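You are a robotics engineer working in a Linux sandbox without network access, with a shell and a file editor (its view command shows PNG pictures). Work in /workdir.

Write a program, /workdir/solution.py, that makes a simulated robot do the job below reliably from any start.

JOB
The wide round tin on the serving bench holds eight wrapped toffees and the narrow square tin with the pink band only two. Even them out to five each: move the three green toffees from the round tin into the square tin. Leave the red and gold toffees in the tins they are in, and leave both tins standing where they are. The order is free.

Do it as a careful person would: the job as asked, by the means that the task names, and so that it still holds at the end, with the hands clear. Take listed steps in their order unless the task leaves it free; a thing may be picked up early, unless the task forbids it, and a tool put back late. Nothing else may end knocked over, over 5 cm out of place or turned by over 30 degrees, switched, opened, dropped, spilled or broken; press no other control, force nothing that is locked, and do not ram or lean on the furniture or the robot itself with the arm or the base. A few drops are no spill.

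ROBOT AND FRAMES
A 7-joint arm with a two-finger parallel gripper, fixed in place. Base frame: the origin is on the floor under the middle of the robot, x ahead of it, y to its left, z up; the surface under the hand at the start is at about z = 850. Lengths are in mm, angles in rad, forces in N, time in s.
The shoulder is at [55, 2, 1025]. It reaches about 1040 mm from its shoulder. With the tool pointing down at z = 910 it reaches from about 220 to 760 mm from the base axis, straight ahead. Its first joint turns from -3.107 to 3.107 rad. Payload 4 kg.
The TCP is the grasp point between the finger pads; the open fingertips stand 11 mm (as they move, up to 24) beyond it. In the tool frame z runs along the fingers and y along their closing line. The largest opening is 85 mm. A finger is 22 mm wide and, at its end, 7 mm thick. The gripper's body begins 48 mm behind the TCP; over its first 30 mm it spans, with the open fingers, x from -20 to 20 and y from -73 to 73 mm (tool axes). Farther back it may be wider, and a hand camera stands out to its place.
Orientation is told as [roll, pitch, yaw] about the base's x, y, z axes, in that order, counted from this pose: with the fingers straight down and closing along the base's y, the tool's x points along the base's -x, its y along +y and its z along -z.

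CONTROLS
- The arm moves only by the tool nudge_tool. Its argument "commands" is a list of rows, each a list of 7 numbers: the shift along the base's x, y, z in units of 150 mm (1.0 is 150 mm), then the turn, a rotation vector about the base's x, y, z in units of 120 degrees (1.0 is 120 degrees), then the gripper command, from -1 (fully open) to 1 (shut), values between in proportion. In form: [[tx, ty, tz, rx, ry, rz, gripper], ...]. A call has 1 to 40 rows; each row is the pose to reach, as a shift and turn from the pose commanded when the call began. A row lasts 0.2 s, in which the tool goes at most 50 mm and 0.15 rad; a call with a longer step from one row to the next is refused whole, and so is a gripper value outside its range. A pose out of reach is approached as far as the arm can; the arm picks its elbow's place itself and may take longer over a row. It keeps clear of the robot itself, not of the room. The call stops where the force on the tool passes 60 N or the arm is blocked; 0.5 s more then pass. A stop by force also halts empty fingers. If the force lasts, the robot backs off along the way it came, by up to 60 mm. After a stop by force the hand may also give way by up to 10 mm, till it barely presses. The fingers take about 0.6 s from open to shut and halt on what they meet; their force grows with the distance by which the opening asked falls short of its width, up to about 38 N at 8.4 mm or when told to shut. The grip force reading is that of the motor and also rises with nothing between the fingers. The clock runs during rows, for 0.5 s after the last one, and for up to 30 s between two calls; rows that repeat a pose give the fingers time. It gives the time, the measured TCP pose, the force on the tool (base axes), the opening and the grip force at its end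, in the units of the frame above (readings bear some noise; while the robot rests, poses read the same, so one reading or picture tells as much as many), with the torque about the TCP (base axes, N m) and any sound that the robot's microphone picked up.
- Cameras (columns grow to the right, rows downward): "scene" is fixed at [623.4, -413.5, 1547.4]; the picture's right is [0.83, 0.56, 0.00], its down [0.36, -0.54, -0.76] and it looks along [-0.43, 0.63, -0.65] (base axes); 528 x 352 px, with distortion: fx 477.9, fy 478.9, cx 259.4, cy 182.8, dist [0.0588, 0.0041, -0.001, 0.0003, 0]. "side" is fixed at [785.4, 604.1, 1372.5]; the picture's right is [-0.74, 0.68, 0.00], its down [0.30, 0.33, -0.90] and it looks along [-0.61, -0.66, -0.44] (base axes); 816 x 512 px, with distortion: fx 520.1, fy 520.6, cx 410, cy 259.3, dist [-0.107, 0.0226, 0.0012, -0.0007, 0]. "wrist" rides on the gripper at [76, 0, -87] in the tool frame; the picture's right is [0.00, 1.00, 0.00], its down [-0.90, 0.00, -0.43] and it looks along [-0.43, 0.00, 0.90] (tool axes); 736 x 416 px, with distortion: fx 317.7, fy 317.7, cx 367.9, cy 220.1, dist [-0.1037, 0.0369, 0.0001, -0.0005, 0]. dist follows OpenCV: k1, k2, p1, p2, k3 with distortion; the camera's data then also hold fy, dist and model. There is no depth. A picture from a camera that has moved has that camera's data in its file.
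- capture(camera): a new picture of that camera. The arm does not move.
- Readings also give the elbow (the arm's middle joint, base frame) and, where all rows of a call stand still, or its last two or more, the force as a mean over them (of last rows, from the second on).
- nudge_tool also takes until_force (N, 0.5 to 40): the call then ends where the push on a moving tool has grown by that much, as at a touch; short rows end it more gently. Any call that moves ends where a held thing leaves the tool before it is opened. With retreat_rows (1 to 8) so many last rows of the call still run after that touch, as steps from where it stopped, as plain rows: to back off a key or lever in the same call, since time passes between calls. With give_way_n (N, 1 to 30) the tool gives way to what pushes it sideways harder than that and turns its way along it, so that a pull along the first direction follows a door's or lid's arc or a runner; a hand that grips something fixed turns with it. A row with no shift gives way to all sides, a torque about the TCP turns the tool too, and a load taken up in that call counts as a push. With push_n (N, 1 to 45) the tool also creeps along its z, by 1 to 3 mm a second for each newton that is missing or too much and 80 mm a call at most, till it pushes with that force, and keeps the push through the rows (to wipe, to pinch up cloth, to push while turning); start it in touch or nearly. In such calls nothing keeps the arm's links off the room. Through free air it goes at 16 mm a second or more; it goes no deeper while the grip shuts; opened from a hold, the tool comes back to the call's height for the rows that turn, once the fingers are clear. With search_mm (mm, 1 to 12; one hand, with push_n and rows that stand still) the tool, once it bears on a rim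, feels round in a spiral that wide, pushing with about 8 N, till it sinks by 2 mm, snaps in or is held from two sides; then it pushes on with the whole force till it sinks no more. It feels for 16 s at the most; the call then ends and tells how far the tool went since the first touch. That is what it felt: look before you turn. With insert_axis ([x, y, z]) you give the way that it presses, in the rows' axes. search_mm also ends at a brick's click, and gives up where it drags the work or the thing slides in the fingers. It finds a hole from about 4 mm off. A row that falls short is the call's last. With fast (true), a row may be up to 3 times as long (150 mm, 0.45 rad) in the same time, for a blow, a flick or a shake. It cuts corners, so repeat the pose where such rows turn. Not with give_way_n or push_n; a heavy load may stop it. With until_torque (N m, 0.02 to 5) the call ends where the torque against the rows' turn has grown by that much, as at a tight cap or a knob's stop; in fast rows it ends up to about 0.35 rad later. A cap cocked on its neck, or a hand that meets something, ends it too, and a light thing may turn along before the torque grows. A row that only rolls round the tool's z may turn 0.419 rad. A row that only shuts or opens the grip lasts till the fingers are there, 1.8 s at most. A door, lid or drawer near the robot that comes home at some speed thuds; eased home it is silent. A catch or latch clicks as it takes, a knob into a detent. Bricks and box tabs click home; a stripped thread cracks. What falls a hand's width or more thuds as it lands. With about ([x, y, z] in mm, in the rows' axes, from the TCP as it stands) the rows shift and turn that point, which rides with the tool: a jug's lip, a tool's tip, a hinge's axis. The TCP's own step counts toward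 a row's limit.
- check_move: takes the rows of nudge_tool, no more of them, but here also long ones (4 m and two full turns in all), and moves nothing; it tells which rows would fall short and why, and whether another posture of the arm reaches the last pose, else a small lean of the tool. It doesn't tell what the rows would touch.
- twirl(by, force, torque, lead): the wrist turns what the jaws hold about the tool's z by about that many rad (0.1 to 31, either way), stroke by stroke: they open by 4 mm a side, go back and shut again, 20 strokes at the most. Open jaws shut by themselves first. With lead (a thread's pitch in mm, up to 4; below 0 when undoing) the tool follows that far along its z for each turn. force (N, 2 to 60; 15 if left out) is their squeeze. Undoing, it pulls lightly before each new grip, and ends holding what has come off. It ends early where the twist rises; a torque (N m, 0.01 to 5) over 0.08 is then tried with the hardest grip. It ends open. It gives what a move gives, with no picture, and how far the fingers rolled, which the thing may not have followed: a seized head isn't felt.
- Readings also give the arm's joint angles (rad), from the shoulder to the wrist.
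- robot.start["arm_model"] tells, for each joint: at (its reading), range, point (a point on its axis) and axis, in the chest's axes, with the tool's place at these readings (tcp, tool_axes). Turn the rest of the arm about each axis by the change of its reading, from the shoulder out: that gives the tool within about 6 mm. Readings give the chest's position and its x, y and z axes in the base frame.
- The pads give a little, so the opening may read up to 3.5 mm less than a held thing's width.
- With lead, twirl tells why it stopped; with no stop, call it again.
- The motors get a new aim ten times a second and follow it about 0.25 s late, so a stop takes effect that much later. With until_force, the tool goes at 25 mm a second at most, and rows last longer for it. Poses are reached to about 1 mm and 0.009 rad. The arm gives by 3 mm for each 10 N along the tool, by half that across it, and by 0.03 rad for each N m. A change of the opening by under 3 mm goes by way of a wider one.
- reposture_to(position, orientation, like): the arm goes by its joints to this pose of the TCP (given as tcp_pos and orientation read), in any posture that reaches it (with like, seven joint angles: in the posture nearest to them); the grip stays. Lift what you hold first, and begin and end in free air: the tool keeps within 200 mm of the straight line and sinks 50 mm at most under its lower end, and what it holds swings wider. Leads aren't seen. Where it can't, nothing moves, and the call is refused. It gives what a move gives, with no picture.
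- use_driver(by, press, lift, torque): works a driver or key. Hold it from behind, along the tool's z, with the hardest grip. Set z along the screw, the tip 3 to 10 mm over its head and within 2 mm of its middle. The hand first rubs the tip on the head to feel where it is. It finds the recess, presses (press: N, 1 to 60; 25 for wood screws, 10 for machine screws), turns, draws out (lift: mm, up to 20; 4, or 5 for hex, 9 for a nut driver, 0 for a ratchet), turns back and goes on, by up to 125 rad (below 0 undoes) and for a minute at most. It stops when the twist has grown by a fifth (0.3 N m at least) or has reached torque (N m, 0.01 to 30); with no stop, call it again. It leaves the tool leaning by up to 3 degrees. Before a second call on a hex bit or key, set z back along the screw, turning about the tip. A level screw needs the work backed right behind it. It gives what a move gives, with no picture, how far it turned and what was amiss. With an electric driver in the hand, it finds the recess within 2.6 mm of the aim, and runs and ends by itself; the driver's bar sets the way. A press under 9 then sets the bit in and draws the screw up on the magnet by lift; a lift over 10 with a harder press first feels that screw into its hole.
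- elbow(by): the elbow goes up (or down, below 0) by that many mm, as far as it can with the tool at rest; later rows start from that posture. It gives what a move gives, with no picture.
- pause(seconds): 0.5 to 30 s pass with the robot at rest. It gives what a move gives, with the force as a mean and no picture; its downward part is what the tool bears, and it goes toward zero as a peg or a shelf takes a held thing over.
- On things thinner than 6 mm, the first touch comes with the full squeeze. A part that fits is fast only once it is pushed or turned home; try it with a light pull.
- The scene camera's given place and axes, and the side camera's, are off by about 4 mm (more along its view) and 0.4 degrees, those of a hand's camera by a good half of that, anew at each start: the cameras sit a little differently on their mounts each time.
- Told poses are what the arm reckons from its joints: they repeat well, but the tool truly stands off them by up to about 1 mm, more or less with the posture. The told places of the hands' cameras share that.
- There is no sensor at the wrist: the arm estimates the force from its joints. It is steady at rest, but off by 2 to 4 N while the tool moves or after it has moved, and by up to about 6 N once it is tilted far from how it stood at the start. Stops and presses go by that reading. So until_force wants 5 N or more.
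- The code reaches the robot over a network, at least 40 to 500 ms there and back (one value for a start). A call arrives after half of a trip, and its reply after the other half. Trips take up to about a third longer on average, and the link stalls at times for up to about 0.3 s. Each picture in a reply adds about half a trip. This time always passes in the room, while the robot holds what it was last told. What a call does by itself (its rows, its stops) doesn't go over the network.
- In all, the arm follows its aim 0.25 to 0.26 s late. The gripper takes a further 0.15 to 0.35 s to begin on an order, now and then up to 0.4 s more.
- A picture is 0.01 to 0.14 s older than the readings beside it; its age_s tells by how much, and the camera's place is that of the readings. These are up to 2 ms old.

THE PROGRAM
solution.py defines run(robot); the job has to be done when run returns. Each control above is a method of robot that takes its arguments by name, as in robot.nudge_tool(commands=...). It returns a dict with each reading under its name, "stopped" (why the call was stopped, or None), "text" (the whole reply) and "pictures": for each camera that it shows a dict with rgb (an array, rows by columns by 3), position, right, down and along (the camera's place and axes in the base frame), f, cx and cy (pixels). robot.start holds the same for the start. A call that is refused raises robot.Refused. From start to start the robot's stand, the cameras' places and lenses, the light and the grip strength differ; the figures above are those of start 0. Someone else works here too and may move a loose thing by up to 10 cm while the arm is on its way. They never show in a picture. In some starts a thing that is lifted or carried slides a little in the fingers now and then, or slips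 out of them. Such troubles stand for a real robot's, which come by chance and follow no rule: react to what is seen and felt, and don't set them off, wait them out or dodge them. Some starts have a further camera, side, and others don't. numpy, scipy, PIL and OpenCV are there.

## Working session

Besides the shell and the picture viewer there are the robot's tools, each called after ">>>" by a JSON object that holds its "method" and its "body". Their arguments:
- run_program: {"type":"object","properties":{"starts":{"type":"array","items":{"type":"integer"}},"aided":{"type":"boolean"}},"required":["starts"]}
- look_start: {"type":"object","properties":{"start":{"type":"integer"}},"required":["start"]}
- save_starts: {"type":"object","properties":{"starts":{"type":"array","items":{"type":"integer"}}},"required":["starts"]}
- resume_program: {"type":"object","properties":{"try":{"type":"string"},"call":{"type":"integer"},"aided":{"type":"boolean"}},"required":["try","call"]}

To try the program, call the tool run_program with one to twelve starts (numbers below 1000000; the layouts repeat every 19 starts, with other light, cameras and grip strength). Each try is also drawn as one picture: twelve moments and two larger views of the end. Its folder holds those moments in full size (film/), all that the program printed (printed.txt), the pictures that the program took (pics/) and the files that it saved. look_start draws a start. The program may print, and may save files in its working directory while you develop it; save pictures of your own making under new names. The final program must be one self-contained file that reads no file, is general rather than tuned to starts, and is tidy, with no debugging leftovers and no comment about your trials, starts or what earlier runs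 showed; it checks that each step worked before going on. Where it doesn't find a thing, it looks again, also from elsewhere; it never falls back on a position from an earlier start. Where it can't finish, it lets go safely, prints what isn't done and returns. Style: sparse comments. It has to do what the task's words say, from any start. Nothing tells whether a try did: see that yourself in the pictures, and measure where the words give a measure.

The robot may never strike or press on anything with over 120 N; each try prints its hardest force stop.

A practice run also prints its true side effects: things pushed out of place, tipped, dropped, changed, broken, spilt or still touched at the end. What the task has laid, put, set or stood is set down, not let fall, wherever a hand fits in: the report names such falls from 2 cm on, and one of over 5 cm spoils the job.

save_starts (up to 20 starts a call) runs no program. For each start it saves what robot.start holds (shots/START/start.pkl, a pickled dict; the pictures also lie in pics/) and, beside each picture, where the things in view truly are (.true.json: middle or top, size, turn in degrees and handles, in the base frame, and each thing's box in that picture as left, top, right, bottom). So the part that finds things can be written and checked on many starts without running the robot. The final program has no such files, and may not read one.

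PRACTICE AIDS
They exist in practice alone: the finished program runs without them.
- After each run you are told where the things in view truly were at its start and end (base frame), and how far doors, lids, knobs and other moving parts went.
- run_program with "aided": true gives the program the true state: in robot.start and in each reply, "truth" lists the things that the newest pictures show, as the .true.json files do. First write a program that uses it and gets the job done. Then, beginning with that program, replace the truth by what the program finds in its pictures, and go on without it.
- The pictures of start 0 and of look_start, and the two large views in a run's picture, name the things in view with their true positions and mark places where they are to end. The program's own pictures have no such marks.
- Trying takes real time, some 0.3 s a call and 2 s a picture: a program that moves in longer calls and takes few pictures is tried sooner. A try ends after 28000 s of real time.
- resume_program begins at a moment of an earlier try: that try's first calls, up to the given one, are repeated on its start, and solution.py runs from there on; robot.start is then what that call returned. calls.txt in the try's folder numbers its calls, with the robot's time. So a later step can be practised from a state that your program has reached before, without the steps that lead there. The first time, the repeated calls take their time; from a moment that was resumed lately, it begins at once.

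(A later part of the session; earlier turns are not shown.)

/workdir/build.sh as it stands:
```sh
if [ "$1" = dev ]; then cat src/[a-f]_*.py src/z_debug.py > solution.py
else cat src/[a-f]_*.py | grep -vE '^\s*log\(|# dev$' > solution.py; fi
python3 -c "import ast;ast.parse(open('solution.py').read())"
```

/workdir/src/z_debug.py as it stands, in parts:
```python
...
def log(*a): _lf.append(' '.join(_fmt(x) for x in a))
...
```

>>> {"method": "run_program", "body": {"starts": [0,1,8,11,12,5,6,10,15,16,17,18], "aided": true}}

```text
start 0: the program ran to its end; ended at 139 s after 72 calls; force stops 0; side effects: none; picture: runs/011_start0/film.png
truly, at the start (base frame, mm): wrapped toffee middle [448.0, 250.0, 860.0], turned 0.0 degrees; empty tea tin middle [420.0, 0.0, 906.0], turned 0.0 degrees; wrapped toffee middle [405.0, 276.0, 860.0], turned 0.0 degrees; wrapped toffee middle [405.0, 224.0, 860.0], turned 0.0 degrees; wrapped toffee middle [420.0, -16.0, 860.0], turned 0.0 degrees; wrapped toffee middle [420.0, 16.0, 860.0], turned 0.0 degrees; wrapped toffee middle [400.0, 187.0, 860.0], turned -9.0 degrees; tea bag middle [565.0, -65.0, 853.0]; tea bag middle [575.0, 10.0, 853.0]; wrapped toffee middle [363.0, 217.0, 860.0], turned -63.0 degrees; mug middle [630.0, -140.0, 897.0], turned -110.0 degrees; tin of toffees middle [420.0, 250.0, 888.0], turned 0.0 degrees; wrapped toffee middle [485.0, 264.0, 860.0], turned 111.0 degrees; mug middle [610.0, -270.0, 897.0], turned -60.0 degrees; wrapped toffee middle [376.0, 299.0, 860.0], turned -130.0 degrees; milk jug middle [730.0, 20.0, 900.0], turned -100.0 degrees
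truly, at the end (base frame, mm): wrapped toffee middle [407.0, 11.0, 861.0], turned 145.0 degrees; empty tea tin middle [420.0, 0.0, 906.0], turned 0.0 degrees; wrapped toffee middle [396.0, -5.0, 866.0], turned 93.0 degrees; wrapped toffee middle [435.0, 0.0, 869.0], turned 26.0 degrees
truly, parts that move: cream candle button slides from 0 (shut) to 2 (open) mm: -0 at the start, -0 to -0 on the way, -0 at the end
Done: the three green toffees are in the square tin.

start 1: the program ran to its end; ended at 153 s after 72 calls; force stops 0; side effects: none; picture: runs/011_start1/film.png
truly, at the start (base frame, mm): wrapped toffee middle [498.0, 250.0, 860.0], turned 0.0 degrees; empty tea tin middle [470.0, 0.0, 906.0], turned 0.0 degrees; wrapped toffee middle [455.0, 276.0, 860.0], turned 0.0 degrees; wrapped toffee middle [455.0, 224.0, 860.0], turned 0.0 degrees; wrapped toffee middle [470.0, 16.0, 860.0], turned 0.0 degrees; wrapped toffee middle [470.0, -16.0, 860.0], turned 0.0 degrees; wrapped toffee middle [450.0, 187.0, 860.0], turned -9.0 degrees; wrapped toffee middle [413.0, 217.0, 860.0], turned -63.0 degrees; tin of toffees middle [470.0, 250.0, 888.0], turned 0.0 degrees; tea bag middle [625.0, 10.0, 853.0]; tea bag middle [615.0, -65.0, 853.0]; wrapped toffee middle [426.0, 299.0, 860.0], turned -130.0 degrees; wrapped toffee middle [535.0, 264.0, 860.0], turned 111.0 degrees; mug middle [680.0, -140.0, 897.0], turned -110.0 degrees
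truly, at the end (base frame, mm): wrapped toffee middle [491.0, -16.0, 871.0], turned 108.0 degrees; empty tea tin middle [470.0, 0.0, 906.0], turned 0.0 degrees; wrapped toffee middle [488.0, -2.0, 860.0], turned 76.0 degrees; wrapped toffee middle [453.0, 0.0, 861.0], turned 160.0 degrees
truly, parts that move: cream candle button slides from 0 (shut) to 2 (open) mm: -0 at the start, -0 to -0 on the way, -0 at the end
Done: the three green toffees are in the square tin.

start 8: the program ran to its end; ended at 163 s after 72 calls; force stops 0; side effects: none; picture: runs/011_start8/film.png
truly, at the start (base frame, mm): wrapped toffee middle [448.0, 300.0, 860.0], turned 0.0 degrees; empty tea tin middle [420.0, 50.0, 906.0], turned 0.0 degrees; wrapped toffee middle [405.0, 326.0, 860.0], turned 0.0 degrees; wrapped toffee middle [405.0, 274.0, 860.0], turned 0.0 degrees; wrapped toffee middle [420.0, 34.0, 860.0], turned 0.0 degrees; wrapped toffee middle [420.0, 66.0, 860.0], turned 0.0 degrees; tea bag middle [565.0, -15.0, 853.0]; tea bag middle [575.0, 60.0, 853.0]; mug middle [630.0, -90.0, 897.0], turned -110.0 degrees; wrapped toffee middle [400.0, 237.0, 860.0], turned -9.0 degrees; mug middle [610.0, -220.0, 897.0], turned -60.0 degrees; wrapped toffee middle [363.0, 267.0, 860.0], turned -63.0 degrees; tin of toffees middle [420.0, 300.0, 888.0], turned 0.0 degrees; milk jug middle [730.0, 70.0, 900.0], turned -100.0 degrees; wrapped toffee middle [485.0, 314.0, 860.0], turned 111.0 degrees; wrapped toffee middle [376.0, 349.0, 860.0], turned -130.0 degrees
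truly, at the end (base frame, mm): wrapped toffee middle [440.0, 45.0, 860.0], turned 125.0 degrees; empty tea tin middle [420.0, 50.0, 906.0], turned 0.0 degrees; wrapped toffee middle [417.0, 49.0, 884.0], turned 90.0 degrees; wrapped toffee middle [418.0, 50.0, 872.0], turned 82.0 degrees
truly, parts that move: cream candle button slides from 0 (shut) to 2 (open) mm: -0 at the start, -0 to -0 on the way, -0 at the end
Done: the three green toffees are in the square tin.

start 11: the program ran to its end; ended at 141 s after 72 calls; force stops 0; side effects: none; picture: runs/011_start11/film.png
truly, at the start (base frame, mm): wrapped toffee middle [498.0, 250.0, 860.0], turned 0.0 degrees; empty tea tin middle [470.0, 0.0, 906.0], turned 0.0 degrees; wrapped toffee middle [455.0, 276.0, 860.0], turned 0.0 degrees; wrapped toffee middle [455.0, 224.0, 860.0], turned 0.0 degrees; wrapped toffee middle [470.0, 16.0, 860.0], turned 0.0 degrees; wrapped toffee middle [470.0, -16.0, 860.0], turned 0.0 degrees; wrapped toffee middle [450.0, 187.0, 860.0], turned -9.0 degrees; wrapped toffee middle [413.0, 217.0, 860.0], turned -63.0 degrees; tin of toffees middle [470.0, 250.0, 888.0], turned 0.0 degrees; wrapped toffee middle [426.0, 299.0, 860.0], turned -130.0 degrees; tea bag middle [625.0, 10.0, 853.0]; wrapped toffee middle [535.0, 264.0, 860.0], turned 111.0 degrees; tea bag middle [615.0, -65.0, 853.0]; wrapped toffee middle [470.0, 316.0, 860.0], turned 180.0 degrees
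truly, at the end (base frame, mm): wrapped toffee middle [493.0, 15.0, 861.0], turned 99.0 degrees; empty tea tin middle [470.0, 0.0, 906.0], turned 0.0 degrees; wrapped toffee middle [453.0, -12.0, 875.0], turned 156.0 degrees; wrapped toffee middle [447.0, 4.0, 861.0], turned 108.0 degrees
truly, parts that move: cream candle button slides from 0 (shut) to 2 (open) mm: -0 at the start, -0 to -0 on the way, -0 at the end
Done: the three green toffees are in the square tin.

start 12: the program ran to its end; ended at 166 s after 76 calls; force stops 0; side effects: none; picture: runs/011_start12/film.png
truly, at the start (base frame, mm): wrapped toffee middle [448.0, 300.0, 860.0], turned 0.0 degrees; empty tea tin middle [420.0, 50.0, 906.0], turned 0.0 degrees; wrapped toffee middle [405.0, 326.0, 860.0], turned 0.0 degrees; wrapped toffee middle [405.0, 274.0, 860.0], turned 0.0 degrees; wrapped toffee middle [420.0, 66.0, 860.0], turned 0.0 degrees; tea bag middle [565.0, -15.0, 853.0]; mug middle [630.0, -90.0, 897.0], turned -110.0 degrees; mug middle [610.0, -220.0, 897.0], turned -60.0 degrees; tea bag middle [575.0, 60.0, 853.0]; wrapped toffee middle [400.0, 237.0, 860.0], turned -9.0 degrees; wrapped toffee middle [363.0, 267.0, 860.0], turned -63.0 degrees
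truly, at the end (base frame, mm): wrapped toffee middle [422.0, 58.0, 861.0], turned 31.0 degrees; empty tea tin middle [420.0, 50.0, 906.0], turned 0.0 degrees; wrapped toffee middle [420.0, 46.0, 874.0], turned 97.0 degrees; wrapped toffee middle [443.0, 39.0, 861.0], turned 82.0 degrees
truly, parts that move: cream candle button slides from 0 (shut) to 2 (open) mm: -0 at the start, -0 to -0 on the way, -0 at the end
Done: the three green toffees are in the square tin.

start 5: the program ran to its end; ended at 145 s after 72 calls; force stops 0; side effects: none; picture: runs/011_start5/film.png
truly, at the start (base frame, mm): wrapped toffee middle [448.0, 300.0, 860.0], turned 0.0 degrees; empty tea tin middle [420.0, 50.0, 906.0], turned 0.0 degrees; wrapped toffee middle [405.0, 326.0, 860.0], turned 0.0 degrees; wrapped toffee middle [405.0, 274.0, 860.0], turned 0.0 degrees; wrapped toffee middle [363.0, 267.0, 860.0], turned -63.0 degrees; wrapped toffee middle [376.0, 349.0, 860.0], turned -130.0 degrees; tin of toffees middle [420.0, 300.0, 888.0], turned 0.0 degrees; wrapped toffee middle [400.0, 237.0, 860.0], turned -9.0 degrees; wrapped toffee middle [420.0, 366.0, 860.0], turned 180.0 degrees
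truly, at the end (base frame, mm): wrapped toffee middle [426.0, 52.0, 867.0], turned -106.0 degrees; empty tea tin middle [420.0, 50.0, 906.0], turned 0.0 degrees; wrapped toffee middle [440.0, 41.0, 861.0], turned -91.0 degrees; wrapped toffee middle [421.0, 77.0, 881.0], turned 85.0 degrees
truly, parts that move: cream candle button slides from 0 (shut) to 2 (open) mm: -0 at the start, -0 to -0 on the way, -0 at the end; top serving bench drawer slides from 0 (shut) to 638 (open) mm: 0 at the start, 0 to 0 on the way, 0 at the end
Done: the three green toffees are in the square tin.

start 6: the program ran to its end; ended at 139 s after 72 calls; force stops 0; side effects: none; picture: runs/011_start6/film.png
truly, at the start (base frame, mm): wrapped toffee middle [448.0, 250.0, 860.0], turned 0.0 degrees; empty tea tin middle [420.0, 0.0, 906.0], turned 0.0 degrees; wrapped toffee middle [405.0, 276.0, 860.0], turned 0.0 degrees; wrapped toffee middle [405.0, 224.0, 860.0], turned 0.0 degrees; wrapped toffee middle [376.0, 299.0, 860.0], turned -130.0 degrees; wrapped toffee middle [363.0, 217.0, 860.0], turned -63.0 degrees; tin of toffees middle [420.0, 250.0, 888.0], turned 0.0 degrees; wrapped toffee middle [420.0, 316.0, 860.0], turned 180.0 degrees; wrapped toffee middle [400.0, 187.0, 860.0], turned -9.0 degrees; wrapped toffee middle [485.0, 264.0, 860.0], turned 111.0 degrees
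truly, at the end (base frame, mm): wrapped toffee middle [401.0, 1.0, 865.0], turned 77.0 degrees; empty tea tin middle [420.0, 0.0, 906.0], turned 0.0 degrees; wrapped toffee middle [423.0, -4.0, 872.0], turned 73.0 degrees; wrapped toffee middle [422.0, -2.0, 884.0], turned 88.0 degrees
truly, parts that move: cream candle button slides from 0 (shut) to 2 (open) mm: -0 at the start, -0 to -0 on the way, -0 at the end
Done: the three green toffees are in the square tin.

start 10: the program ran to its end; ended at 159 s after 72 calls; force stops 0; side effects: none; picture: runs/011_start10/film.png
truly, at the start (base frame, mm): wrapped toffee middle [448.0, 300.0, 860.0], turned 0.0 degrees; empty tea tin middle [420.0, 50.0, 906.0], turned 0.0 degrees; wrapped toffee middle [405.0, 326.0, 860.0], turned 0.0 degrees; wrapped toffee middle [405.0, 274.0, 860.0], turned 0.0 degrees; wrapped toffee middle [363.0, 267.0, 860.0], turned -63.0 degrees; wrapped toffee middle [376.0, 349.0, 860.0], turned -130.0 degrees; tin of toffees middle [420.0, 300.0, 888.0], turned 0.0 degrees; wrapped toffee middle [400.0, 237.0, 860.0], turned -9.0 degrees; wrapped toffee middle [420.0, 366.0, 860.0], turned 180.0 degrees; wrapped toffee middle [485.0, 314.0, 860.0], turned 111.0 degrees
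truly, at the end (base frame, mm): wrapped toffee middle [420.0, 44.0, 872.0], turned 92.0 degrees; empty tea tin middle [420.0, 50.0, 906.0], turned 0.0 degrees; wrapped toffee middle [415.0, 41.0, 860.0], turned -13.0 degrees
truly, parts that move: cream candle button slides from 0 (shut) to 2 (open) mm: -0 at the start, -0 to -0 on the way, -0 at the end; top serving bench drawer slides from 0 (shut) to 638 (open) mm: 0 at the start, 0 to 0 on the way, 0 at the end
Done: the three green toffees are in the square tin.

start 15: the program ran to its end; ended at 154 s after 72 calls; force stops 0; side effects: none; picture: runs/011_start15/film.png
truly, at the start (base frame, mm): wrapped toffee middle [448.0, 300.0, 860.0], turned 0.0 degrees; empty tea tin middle [420.0, 50.0, 906.0], turned 0.0 degrees; wrapped toffee middle [405.0, 326.0, 860.0], turned 0.0 degrees; wrapped toffee middle [405.0, 274.0, 860.0], turned 0.0 degrees; wrapped toffee middle [363.0, 267.0, 860.0], turned -63.0 degrees; wrapped toffee middle [376.0, 349.0, 860.0], turned -130.0 degrees; tin of toffees middle [420.0, 300.0, 888.0], turned 0.0 degrees; wrapped toffee middle [400.0, 237.0, 860.0], turned -9.0 degrees; wrapped toffee middle [420.0, 366.0, 860.0], turned 180.0 degrees; wrapped toffee middle [485.0, 314.0, 860.0], turned 111.0 degrees
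truly, at the end (base frame, mm): wrapped toffee middle [403.0, 43.0, 860.0], turned 173.0 degrees; empty tea tin middle [420.0, 50.0, 906.0], turned 0.0 degrees; wrapped toffee middle [420.0, 51.0, 872.0], turned 94.0 degrees; wrapped toffee middle [436.0, 49.0, 860.0], turned 166.0 degrees
truly, parts that move: cream candle button slides from 0 (shut) to 2 (open) mm: -0 at the start, -0 to -0 on the way, -0 at the end
Done: the three green toffees are in the square tin.

start 16: the program ran to its end; ended at 145 s after 72 calls; force stops 0; side effects: none; picture: runs/011_start16/film.png
truly, at the start (base frame, mm): wrapped toffee middle [448.0, 300.0, 860.0], turned 0.0 degrees; empty tea tin middle [420.0, 50.0, 906.0], turned 0.0 degrees; wrapped toffee middle [405.0, 326.0, 860.0], turned 0.0 degrees; wrapped toffee middle [405.0, 274.0, 860.0], turned 0.0 degrees; wrapped toffee middle [376.0, 349.0, 860.0], turned -130.0 degrees; wrapped toffee middle [363.0, 267.0, 860.0], turned -63.0 degrees; tin of toffees middle [420.0, 300.0, 888.0], turned 0.0 degrees; wrapped toffee middle [420.0, 366.0, 860.0], turned 180.0 degrees
truly, at the end (base frame, mm): wrapped toffee middle [432.0, 66.0, 873.0], turned 138.0 degrees; empty tea tin middle [420.0, 50.0, 906.0], turned 0.0 degrees; wrapped toffee middle [424.0, 51.0, 865.0], turned 51.0 degrees; wrapped toffee middle [444.0, 38.0, 865.0], turned -95.0 degrees
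truly, parts that move: cream candle button slides from 0 (shut) to 2 (open) mm: -0 at the start, -0 to -0 on the way, -0 at the end; top serving bench drawer slides from 0 (shut) to 638 (open) mm: 0 at the start, 0 to 0 on the way, 0 at the end
Done: the three green toffees are in the square tin.

start 17: the program ran to its end; ended at 157 s after 72 calls; force stops 0; side effects: none; picture: runs/011_start17/film.png
truly, at the start (base frame, mm): wrapped toffee middle [448.0, 300.0, 860.0], turned 0.0 degrees; empty tea tin middle [420.0, 50.0, 906.0], turned 0.0 degrees; wrapped toffee middle [405.0, 326.0, 860.0], turned 0.0 degrees; wrapped toffee middle [405.0, 274.0, 860.0], turned 0.0 degrees; wrapped toffee middle [363.0, 267.0, 860.0], turned -63.0 degrees; tin of toffees middle [420.0, 300.0, 888.0], turned 0.0 degrees; wrapped toffee middle [376.0, 349.0, 860.0], turned -130.0 degrees; wrapped toffee middle [400.0, 237.0, 860.0], turned -9.0 degrees; wrapped toffee middle [420.0, 366.0, 860.0], turned 180.0 degrees; wrapped toffee middle [485.0, 314.0, 860.0], turned 111.0 degrees
truly, at the end (base frame, mm): wrapped toffee middle [416.0, 58.0, 872.0], turned 85.0 degrees; empty tea tin middle [420.0, 50.0, 906.0], turned 0.0 degrees; wrapped toffee middle [422.0, 32.0, 872.0], turned -97.0 degrees; wrapped toffee middle [401.0, 49.0, 864.0], turned 115.0 degrees
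truly, parts that move: cream candle button slides from 0 (shut) to 2 (open) mm: -0 at the start, -0 to -0 on the way, -0 at the end; top serving bench drawer slides from 0 (shut) to 638 (open) mm: 0 at the start, 0 to 0 on the way, 0 at the end
Done: the three green toffees are in the square tin.

start 18: the program ran to its end; ended at 158 s after 72 calls; force stops 0; side effects: none; picture: runs/011_start18/film.png
truly, at the start (base frame, mm): wrapped toffee middle [448.0, 300.0, 860.0], turned 0.0 degrees; empty tea tin middle [420.0, 50.0, 906.0], turned 0.0 degrees; wrapped toffee middle [405.0, 326.0, 860.0], turned 0.0 degrees; wrapped toffee middle [405.0, 274.0, 860.0], turned 0.0 degrees; wrapped toffee middle [376.0, 349.0, 860.0], turned -130.0 degrees; wrapped toffee middle [363.0, 267.0, 860.0], turned -63.0 degrees; tin of toffees middle [420.0, 300.0, 888.0], turned 0.0 degrees; wrapped toffee middle [420.0, 366.0, 860.0], turned 180.0 degrees; wrapped toffee middle [400.0, 237.0, 860.0], turned -9.0 degrees
truly, at the end (base frame, mm): wrapped toffee middle [436.0, 55.0, 869.0], turned -24.0 degrees; empty tea tin middle [420.0, 50.0, 906.0], turned 0.0 degrees; wrapped toffee middle [414.0, 52.0, 884.0], turned 95.0 degrees; wrapped toffee middle [419.0, 49.0, 872.0], turned 94.0 degrees
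truly, parts that move: cream candle button slides from 0 (shut) to 2 (open) mm: -0 at the start, -0 to -0 on the way, -0 at the end
Done: the three green toffees are in the square tin.
```

```bash
cd /workdir && cat > st2.py <<'E'
import sys,glob,json,numpy as np
for pat in sys.argv[1:]:
    allv=[];fin=[]
    for f in sorted(glob.glob(f'runs/{pat}_start*/log.txt')):
        L=[json.loads(l.split('INSQ')[1]) for l in open(f) if 'INSQ' in l]
        if not L: continue
        out=[]
        for s in L[1:]:
            rg=s[-2:]
            out.append(' '.join('%d%s'%(abs((t[3]+90)%180-90),'' if t[4]<10 else '/T%d'%t[4]) for t in rg)+('' if len(s)==len(out)+3 else '?'))
        fin+= [abs((t[3]+90)%180-90) for t in L[-1][-2:]]
        print(f.split('/')[1],' | '.join(out))
    print(pat,'rms',np.sqrt(np.mean(np.square(fin))).round(1),sorted(fin)[-6:])
E
python3 st2.py 010 011; grep -h -E "^change" runs/011*/log.txt | tr '\n' ' '; grep -h -E "repo|short|REFUSED" runs/011*/log.txt | cut -c1-260
```

```text
010_start10 6 16 | 6 16 | 6 16
010_start11 1 0 | 0 0 | 0 3
010_start12 9 6 | 9 6 | 4 6
010_start13 0 1 | 0 1 | 0 1
010_start14 0 0 | 0 1 | 1 1
010_start15 17 7 | 7 7 | 7 7
010_start4 2 1 | 2 2 | 2 1
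010_start5 0 2 | 2 4 | 2 4
010_start6 0 2 | 0 7 | 7 3
010_start7 3 0 | 3 0 | 3 5
010_start8 0 0? | 0 0? | 0 2? | 0 1?
010_start9 0 1 | 0 1 | 0 1
010 rms 4.9 [6.0, 6.0, 7.0, 7.0, 7.0, 16.0]
011_start0 0 3 | 1 1 | 4 1
011_start1 3 0 | 5 2 | 6 2
011_start10 20 0 | 4 9 | 4 8
011_start11 3 1 | 3 1 | 3 2
011_start12 0 0? | 12 5? | 35 3? | 35 3?
011_start15 1 0 | 1 9 | 1 9
011_start16 11 1 | 11 2 | 3 12
011_start17 0 2 | 0 2 | 0 2
011_start18 0 0 | 0 0 | 1 0
011_start5 0 0 | 1 3 | 4 3
011_start6 0 0 | 0 0 | 0 1
011_start8 0 0 | 0 0 | 1 2
011 rms 8.3 [4.0, 6.0, 8.0, 9.0, 12.0, 35.0]
change None change 209.16 change 206.28 change 419.04 change None change 248.76 change 252.00 change 305.28 change None change 216.72 change 332.28 change 201.96 change None change 261.36 change 281.52 change 374.40 change None change 0.00 change 193.68 change 286.20 change 321.84 change None change 253.80 change 434.88 change 331.92 change None change 313.20 change 470.16 change 385.20 change None change 251.64 change 348.12 change 470.88 change None change 283.32 change 220.32 change 192.24 change None change 212.76 change 257.76 change 486.36 change None change 285.12 change 169.56 change 355.32 change None change 305.28 change 76.68 change 385.20    #1 repo 11.40 (376.00 -15.80 1153.70) (0.00 0.00 3.10) (-0.55 0.02 -0.50 1.50 0.01 1.62 0.00) 
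   #1 repo 11.60 (376.60 7.30 1183.20) (0.00 0.00 -3.12) (0.19 0.01 0.17 1.41 0.00 1.72 0.00) 
   #1 repo 10.90 (228.40 298.50 1153.90) (0.00 -0.00 -2.22) (1.09 0.07 0.04 1.44 -0.00 1.64 -0.13) 
   #1 repo 11.90 (372.50 49.90 1181.70) (0.00 0.00 -3.00) (-0.07 0.02 -0.23 1.41 0.01 1.72 -0.02) 
   #1 repo 11.30 (369.90 -69.30 1154.30) (-0.00 -0.00 2.96) (-0.09 0.01 0.14 1.51 -0.00 1.63 0.04) 
   #1 repo 10.50 (185.20 328.00 1154.50) (0.00 -0.00 -2.09) (1.24 0.09 0.04 1.42 -0.00 1.64 -0.14) 
   #1 repo 9.90 (104.80 361.60 1176.80) (-0.00 -0.00 -1.85) (1.41 0.13 -0.04 1.30 0.00 1.72 -0.16) 
   #1 repo 11.10 (258.90 271.90 1153.70) (-0.00 0.00 -2.33) (0.96 0.05 0.03 1.46 -0.01 1.63 -0.12) 
   #1 repo 10.20 (135.50 351.40 1194.80) (0.00 -0.00 -1.94) (1.30 0.13 -0.07 1.25 0.01 1.77 -0.16) 
   #1 repo 10.20 (163.40 339.10 1193.00) (0.00 -0.00 -2.02) (1.26 0.11 -0.01 1.27 0.00 1.76 -0.15) 
   #1 repo 10.60 (217.50 306.00 1181.10) (0.00 0.00 -2.19) (1.06 0.08 -0.04 1.34 0.01 1.72 -0.14) 
   #1 repo 12.00 (428.70 12.10 1154.30) (0.01 0.00 -3.11) (0.14 0.13 0.13 1.38 -0.01 1.64 0.02) 
```

```bash
cd /workdir && grep -v "^   #.* pic" runs/011_start12/log.txt | cut -c1-200 | sed -n 1,48p; grep INSQ runs/011_start12/log.txt
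```

```text
   TRUTH empty tea tin ((420.00 50.00 906.00) 0.00)
   #1 repo 11.30 (369.90 -69.30 1154.30) (-0.00 -0.00 2.96) (-0.09 0.01 0.14 1.51 -0.00 1.63 0.04) 
   #2 mv 14.40 (381.80 298.70 1098.20) (0.00 0.00 3.14) op 85.30 q7 -0.84  
   TRUTH tin of toffees ((420.00 300.00 888.00) 0.00)
measure round tin 0.94 1.00 [416.  297.2] 0.00 845.52
   #4 mv 17.90 (407.10 332.20 1099.30) (-0.00 -0.00 1.84) op 85.30 q7 -2.07  
measure round tin 0.93 1.00 [415.1 302.3] -0.00 845.40
   #6 mv 21.40 (379.10 301.70 1099.10) (0.00 0.00 3.14) op 85.30 q7 -0.84  
measure round tin 0.94 1.00 [416.1 297.1] 0.00 845.49
   #8 mv 25.10 (406.10 261.90 1099.30) (0.00 -0.00 -1.84) op 85.30 q7 0.51  
measure round tin 0.93 0.99 [420.5 296.4] 0.00 845.05
calibrate [418.7 300.1   2.9  -2.9] 0.27
   #10 mv 28.50 (357.00 54.90 1051.10) (0.00 0.00 3.14) op 85.30 q7 -0.18  
   INSQ [[0.0, 16.0, 6.0, 0.0, 0], [0.0, -16.0, 6.0, 0.0, 0]]
measure square tin 0.97 0.99 [418.7  50. ] -0.00 851.07
change None
square 0 ()
   #12 mv 31.90 (382.40 301.00 1098.30) (0.00 0.00 -3.14) op 85.30 q7 -0.89  
measure round tin 0.94 1.00 [418.9 300.2] -0.00 850.09
round (([403.4 274.5] 0.00 0.79) ([446.  300.3] 0.00 0.73) ([403.4 325.5] 0.00 0.72))
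spot (([403.4 274.5] 0.00 0.79))
grasp (Pose([403.4 276.1 879.1] -3.14 0 0.07) 27.00)
   #14 mv 35.80 (403.00 285.50 1020.40) (0.07 -0.00 -3.14) op 27.50 q7 -0.88  
spot (([403.8 273.7] 0.00 0.80))
   #16 mv 41.80 (404.70 278.10 918.80) (0.07 0.00 3.14) op 27.50 q7 -0.94  
spot (([404.2 273.5] 0.00 0.82))
   #18 mv 44.80 (403.40 276.10 893.40) (0.07 0.00 3.14) op 27.50 q7 -0.95  
   #19 mv 47.30 (404.50 275.00 879.00) (0.07 0.00 -3.14) op 27.50 q7 -0.95 stopped in row 9: the force on the tool changed by as much a 
touch -0.15
   #20 mv 48.30 (404.30 275.10 880.00) (0.07 0.00 -3.14) op 27.50 q7 -0.95  
   #21 mv 50.30 (404.30 275.30 880.80) (0.07 0.00 -3.14) op 15.30 q7 -0.95  
   #22 mv 52.20 (404.00 284.30 1019.90) (0.07 0.00 -3.13) op 15.30 q7 -0.87  
release Pose([418.7  50.  948.1] -1.57 0.00 0.00)
   #23 mv 55.90 (419.20 50.70 1019.70) (0.00 -0.01 -1.57) op 15.30 q7 1.31  
hand 0.80
hover 0.83 [0.3 5.8]
   #25 mv 59.90 (354.70 49.20 1051.60) (-0.00 0.01 3.14) op 15.30 q7 -0.16  
   INSQ [[0.0, -16.0, 6.0, 0.0, 0], [0.0, 16.0, 6.0, 0.0, 0]]
measure square tin 0.96 0.97 [418.7  49.9] -0.00 851.00
change 0.00
square 0 ()
release Pose([418.7  49.9 948.1] 4.71 0.00 0.00)
   #27 mv 64.30 (418.60 50.00 1019.20) (0.00 -0.01 -1.57) op 15.30 q7 1.29  
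hand 0.76
hover 0.96 [ 0.5 -0.1]
   #29 mv 68.70 (418.90 50.60 948.00) (-0.00 0.00 -1.57) op 15.30 q7 1.24  
   #30 mv 70.80 (418.90 50.60 948.10) (-0.00 0.00 -1.57) op 20.70 q7 1.24  
   #31 mv 72.10 (418.60 49.90 1020.20) (0.00 0.00 -1.57) op 20.70 q7 1.31  
   INSQ [[0.0, 16.0, 6.0, 0.0, 0], [0.0, -16.0, 6.0, 0.0, 0]]
   INSQ [[0.0, -16.0, 6.0, 0.0, 0], [0.0, 16.0, 6.0, 0.0, 0]]
   INSQ [[24.0, -10.0, 7.0, 81.0, 90], [-2.0, 18.0, 6.0, 12.0, 0], [-2.0, -18.0, 6.0, -5.0, 0]]
   INSQ [[2.0, 8.0, 7.0, 31.0, 90], [23.0, -11.0, 7.0, 82.0, 90], [-8.0, 21.0, 6.0, 35.0, 0], [-3.0, -22.0, 6.0, 3.0, 0]]
   INSQ [[2.0, 8.0, 7.0, 31.0, 90], [0.0, -4.0, 20.0, 97.0, 13], [23.0, -11.0, 7.0, 82.0, 90], [-8.0, 21.0, 6.0, 35.0, 0], [-3.0, -22.0, 6.0, 3.0, 0]]
```

```bash
cd /workdir && sed -i '/overlap \*= -1 if CROSS/d' src/d_plan.py && sh build.sh dev && grep -n CROSS solution.py
```

```text
809:_lf=[]; CROSS=True
```

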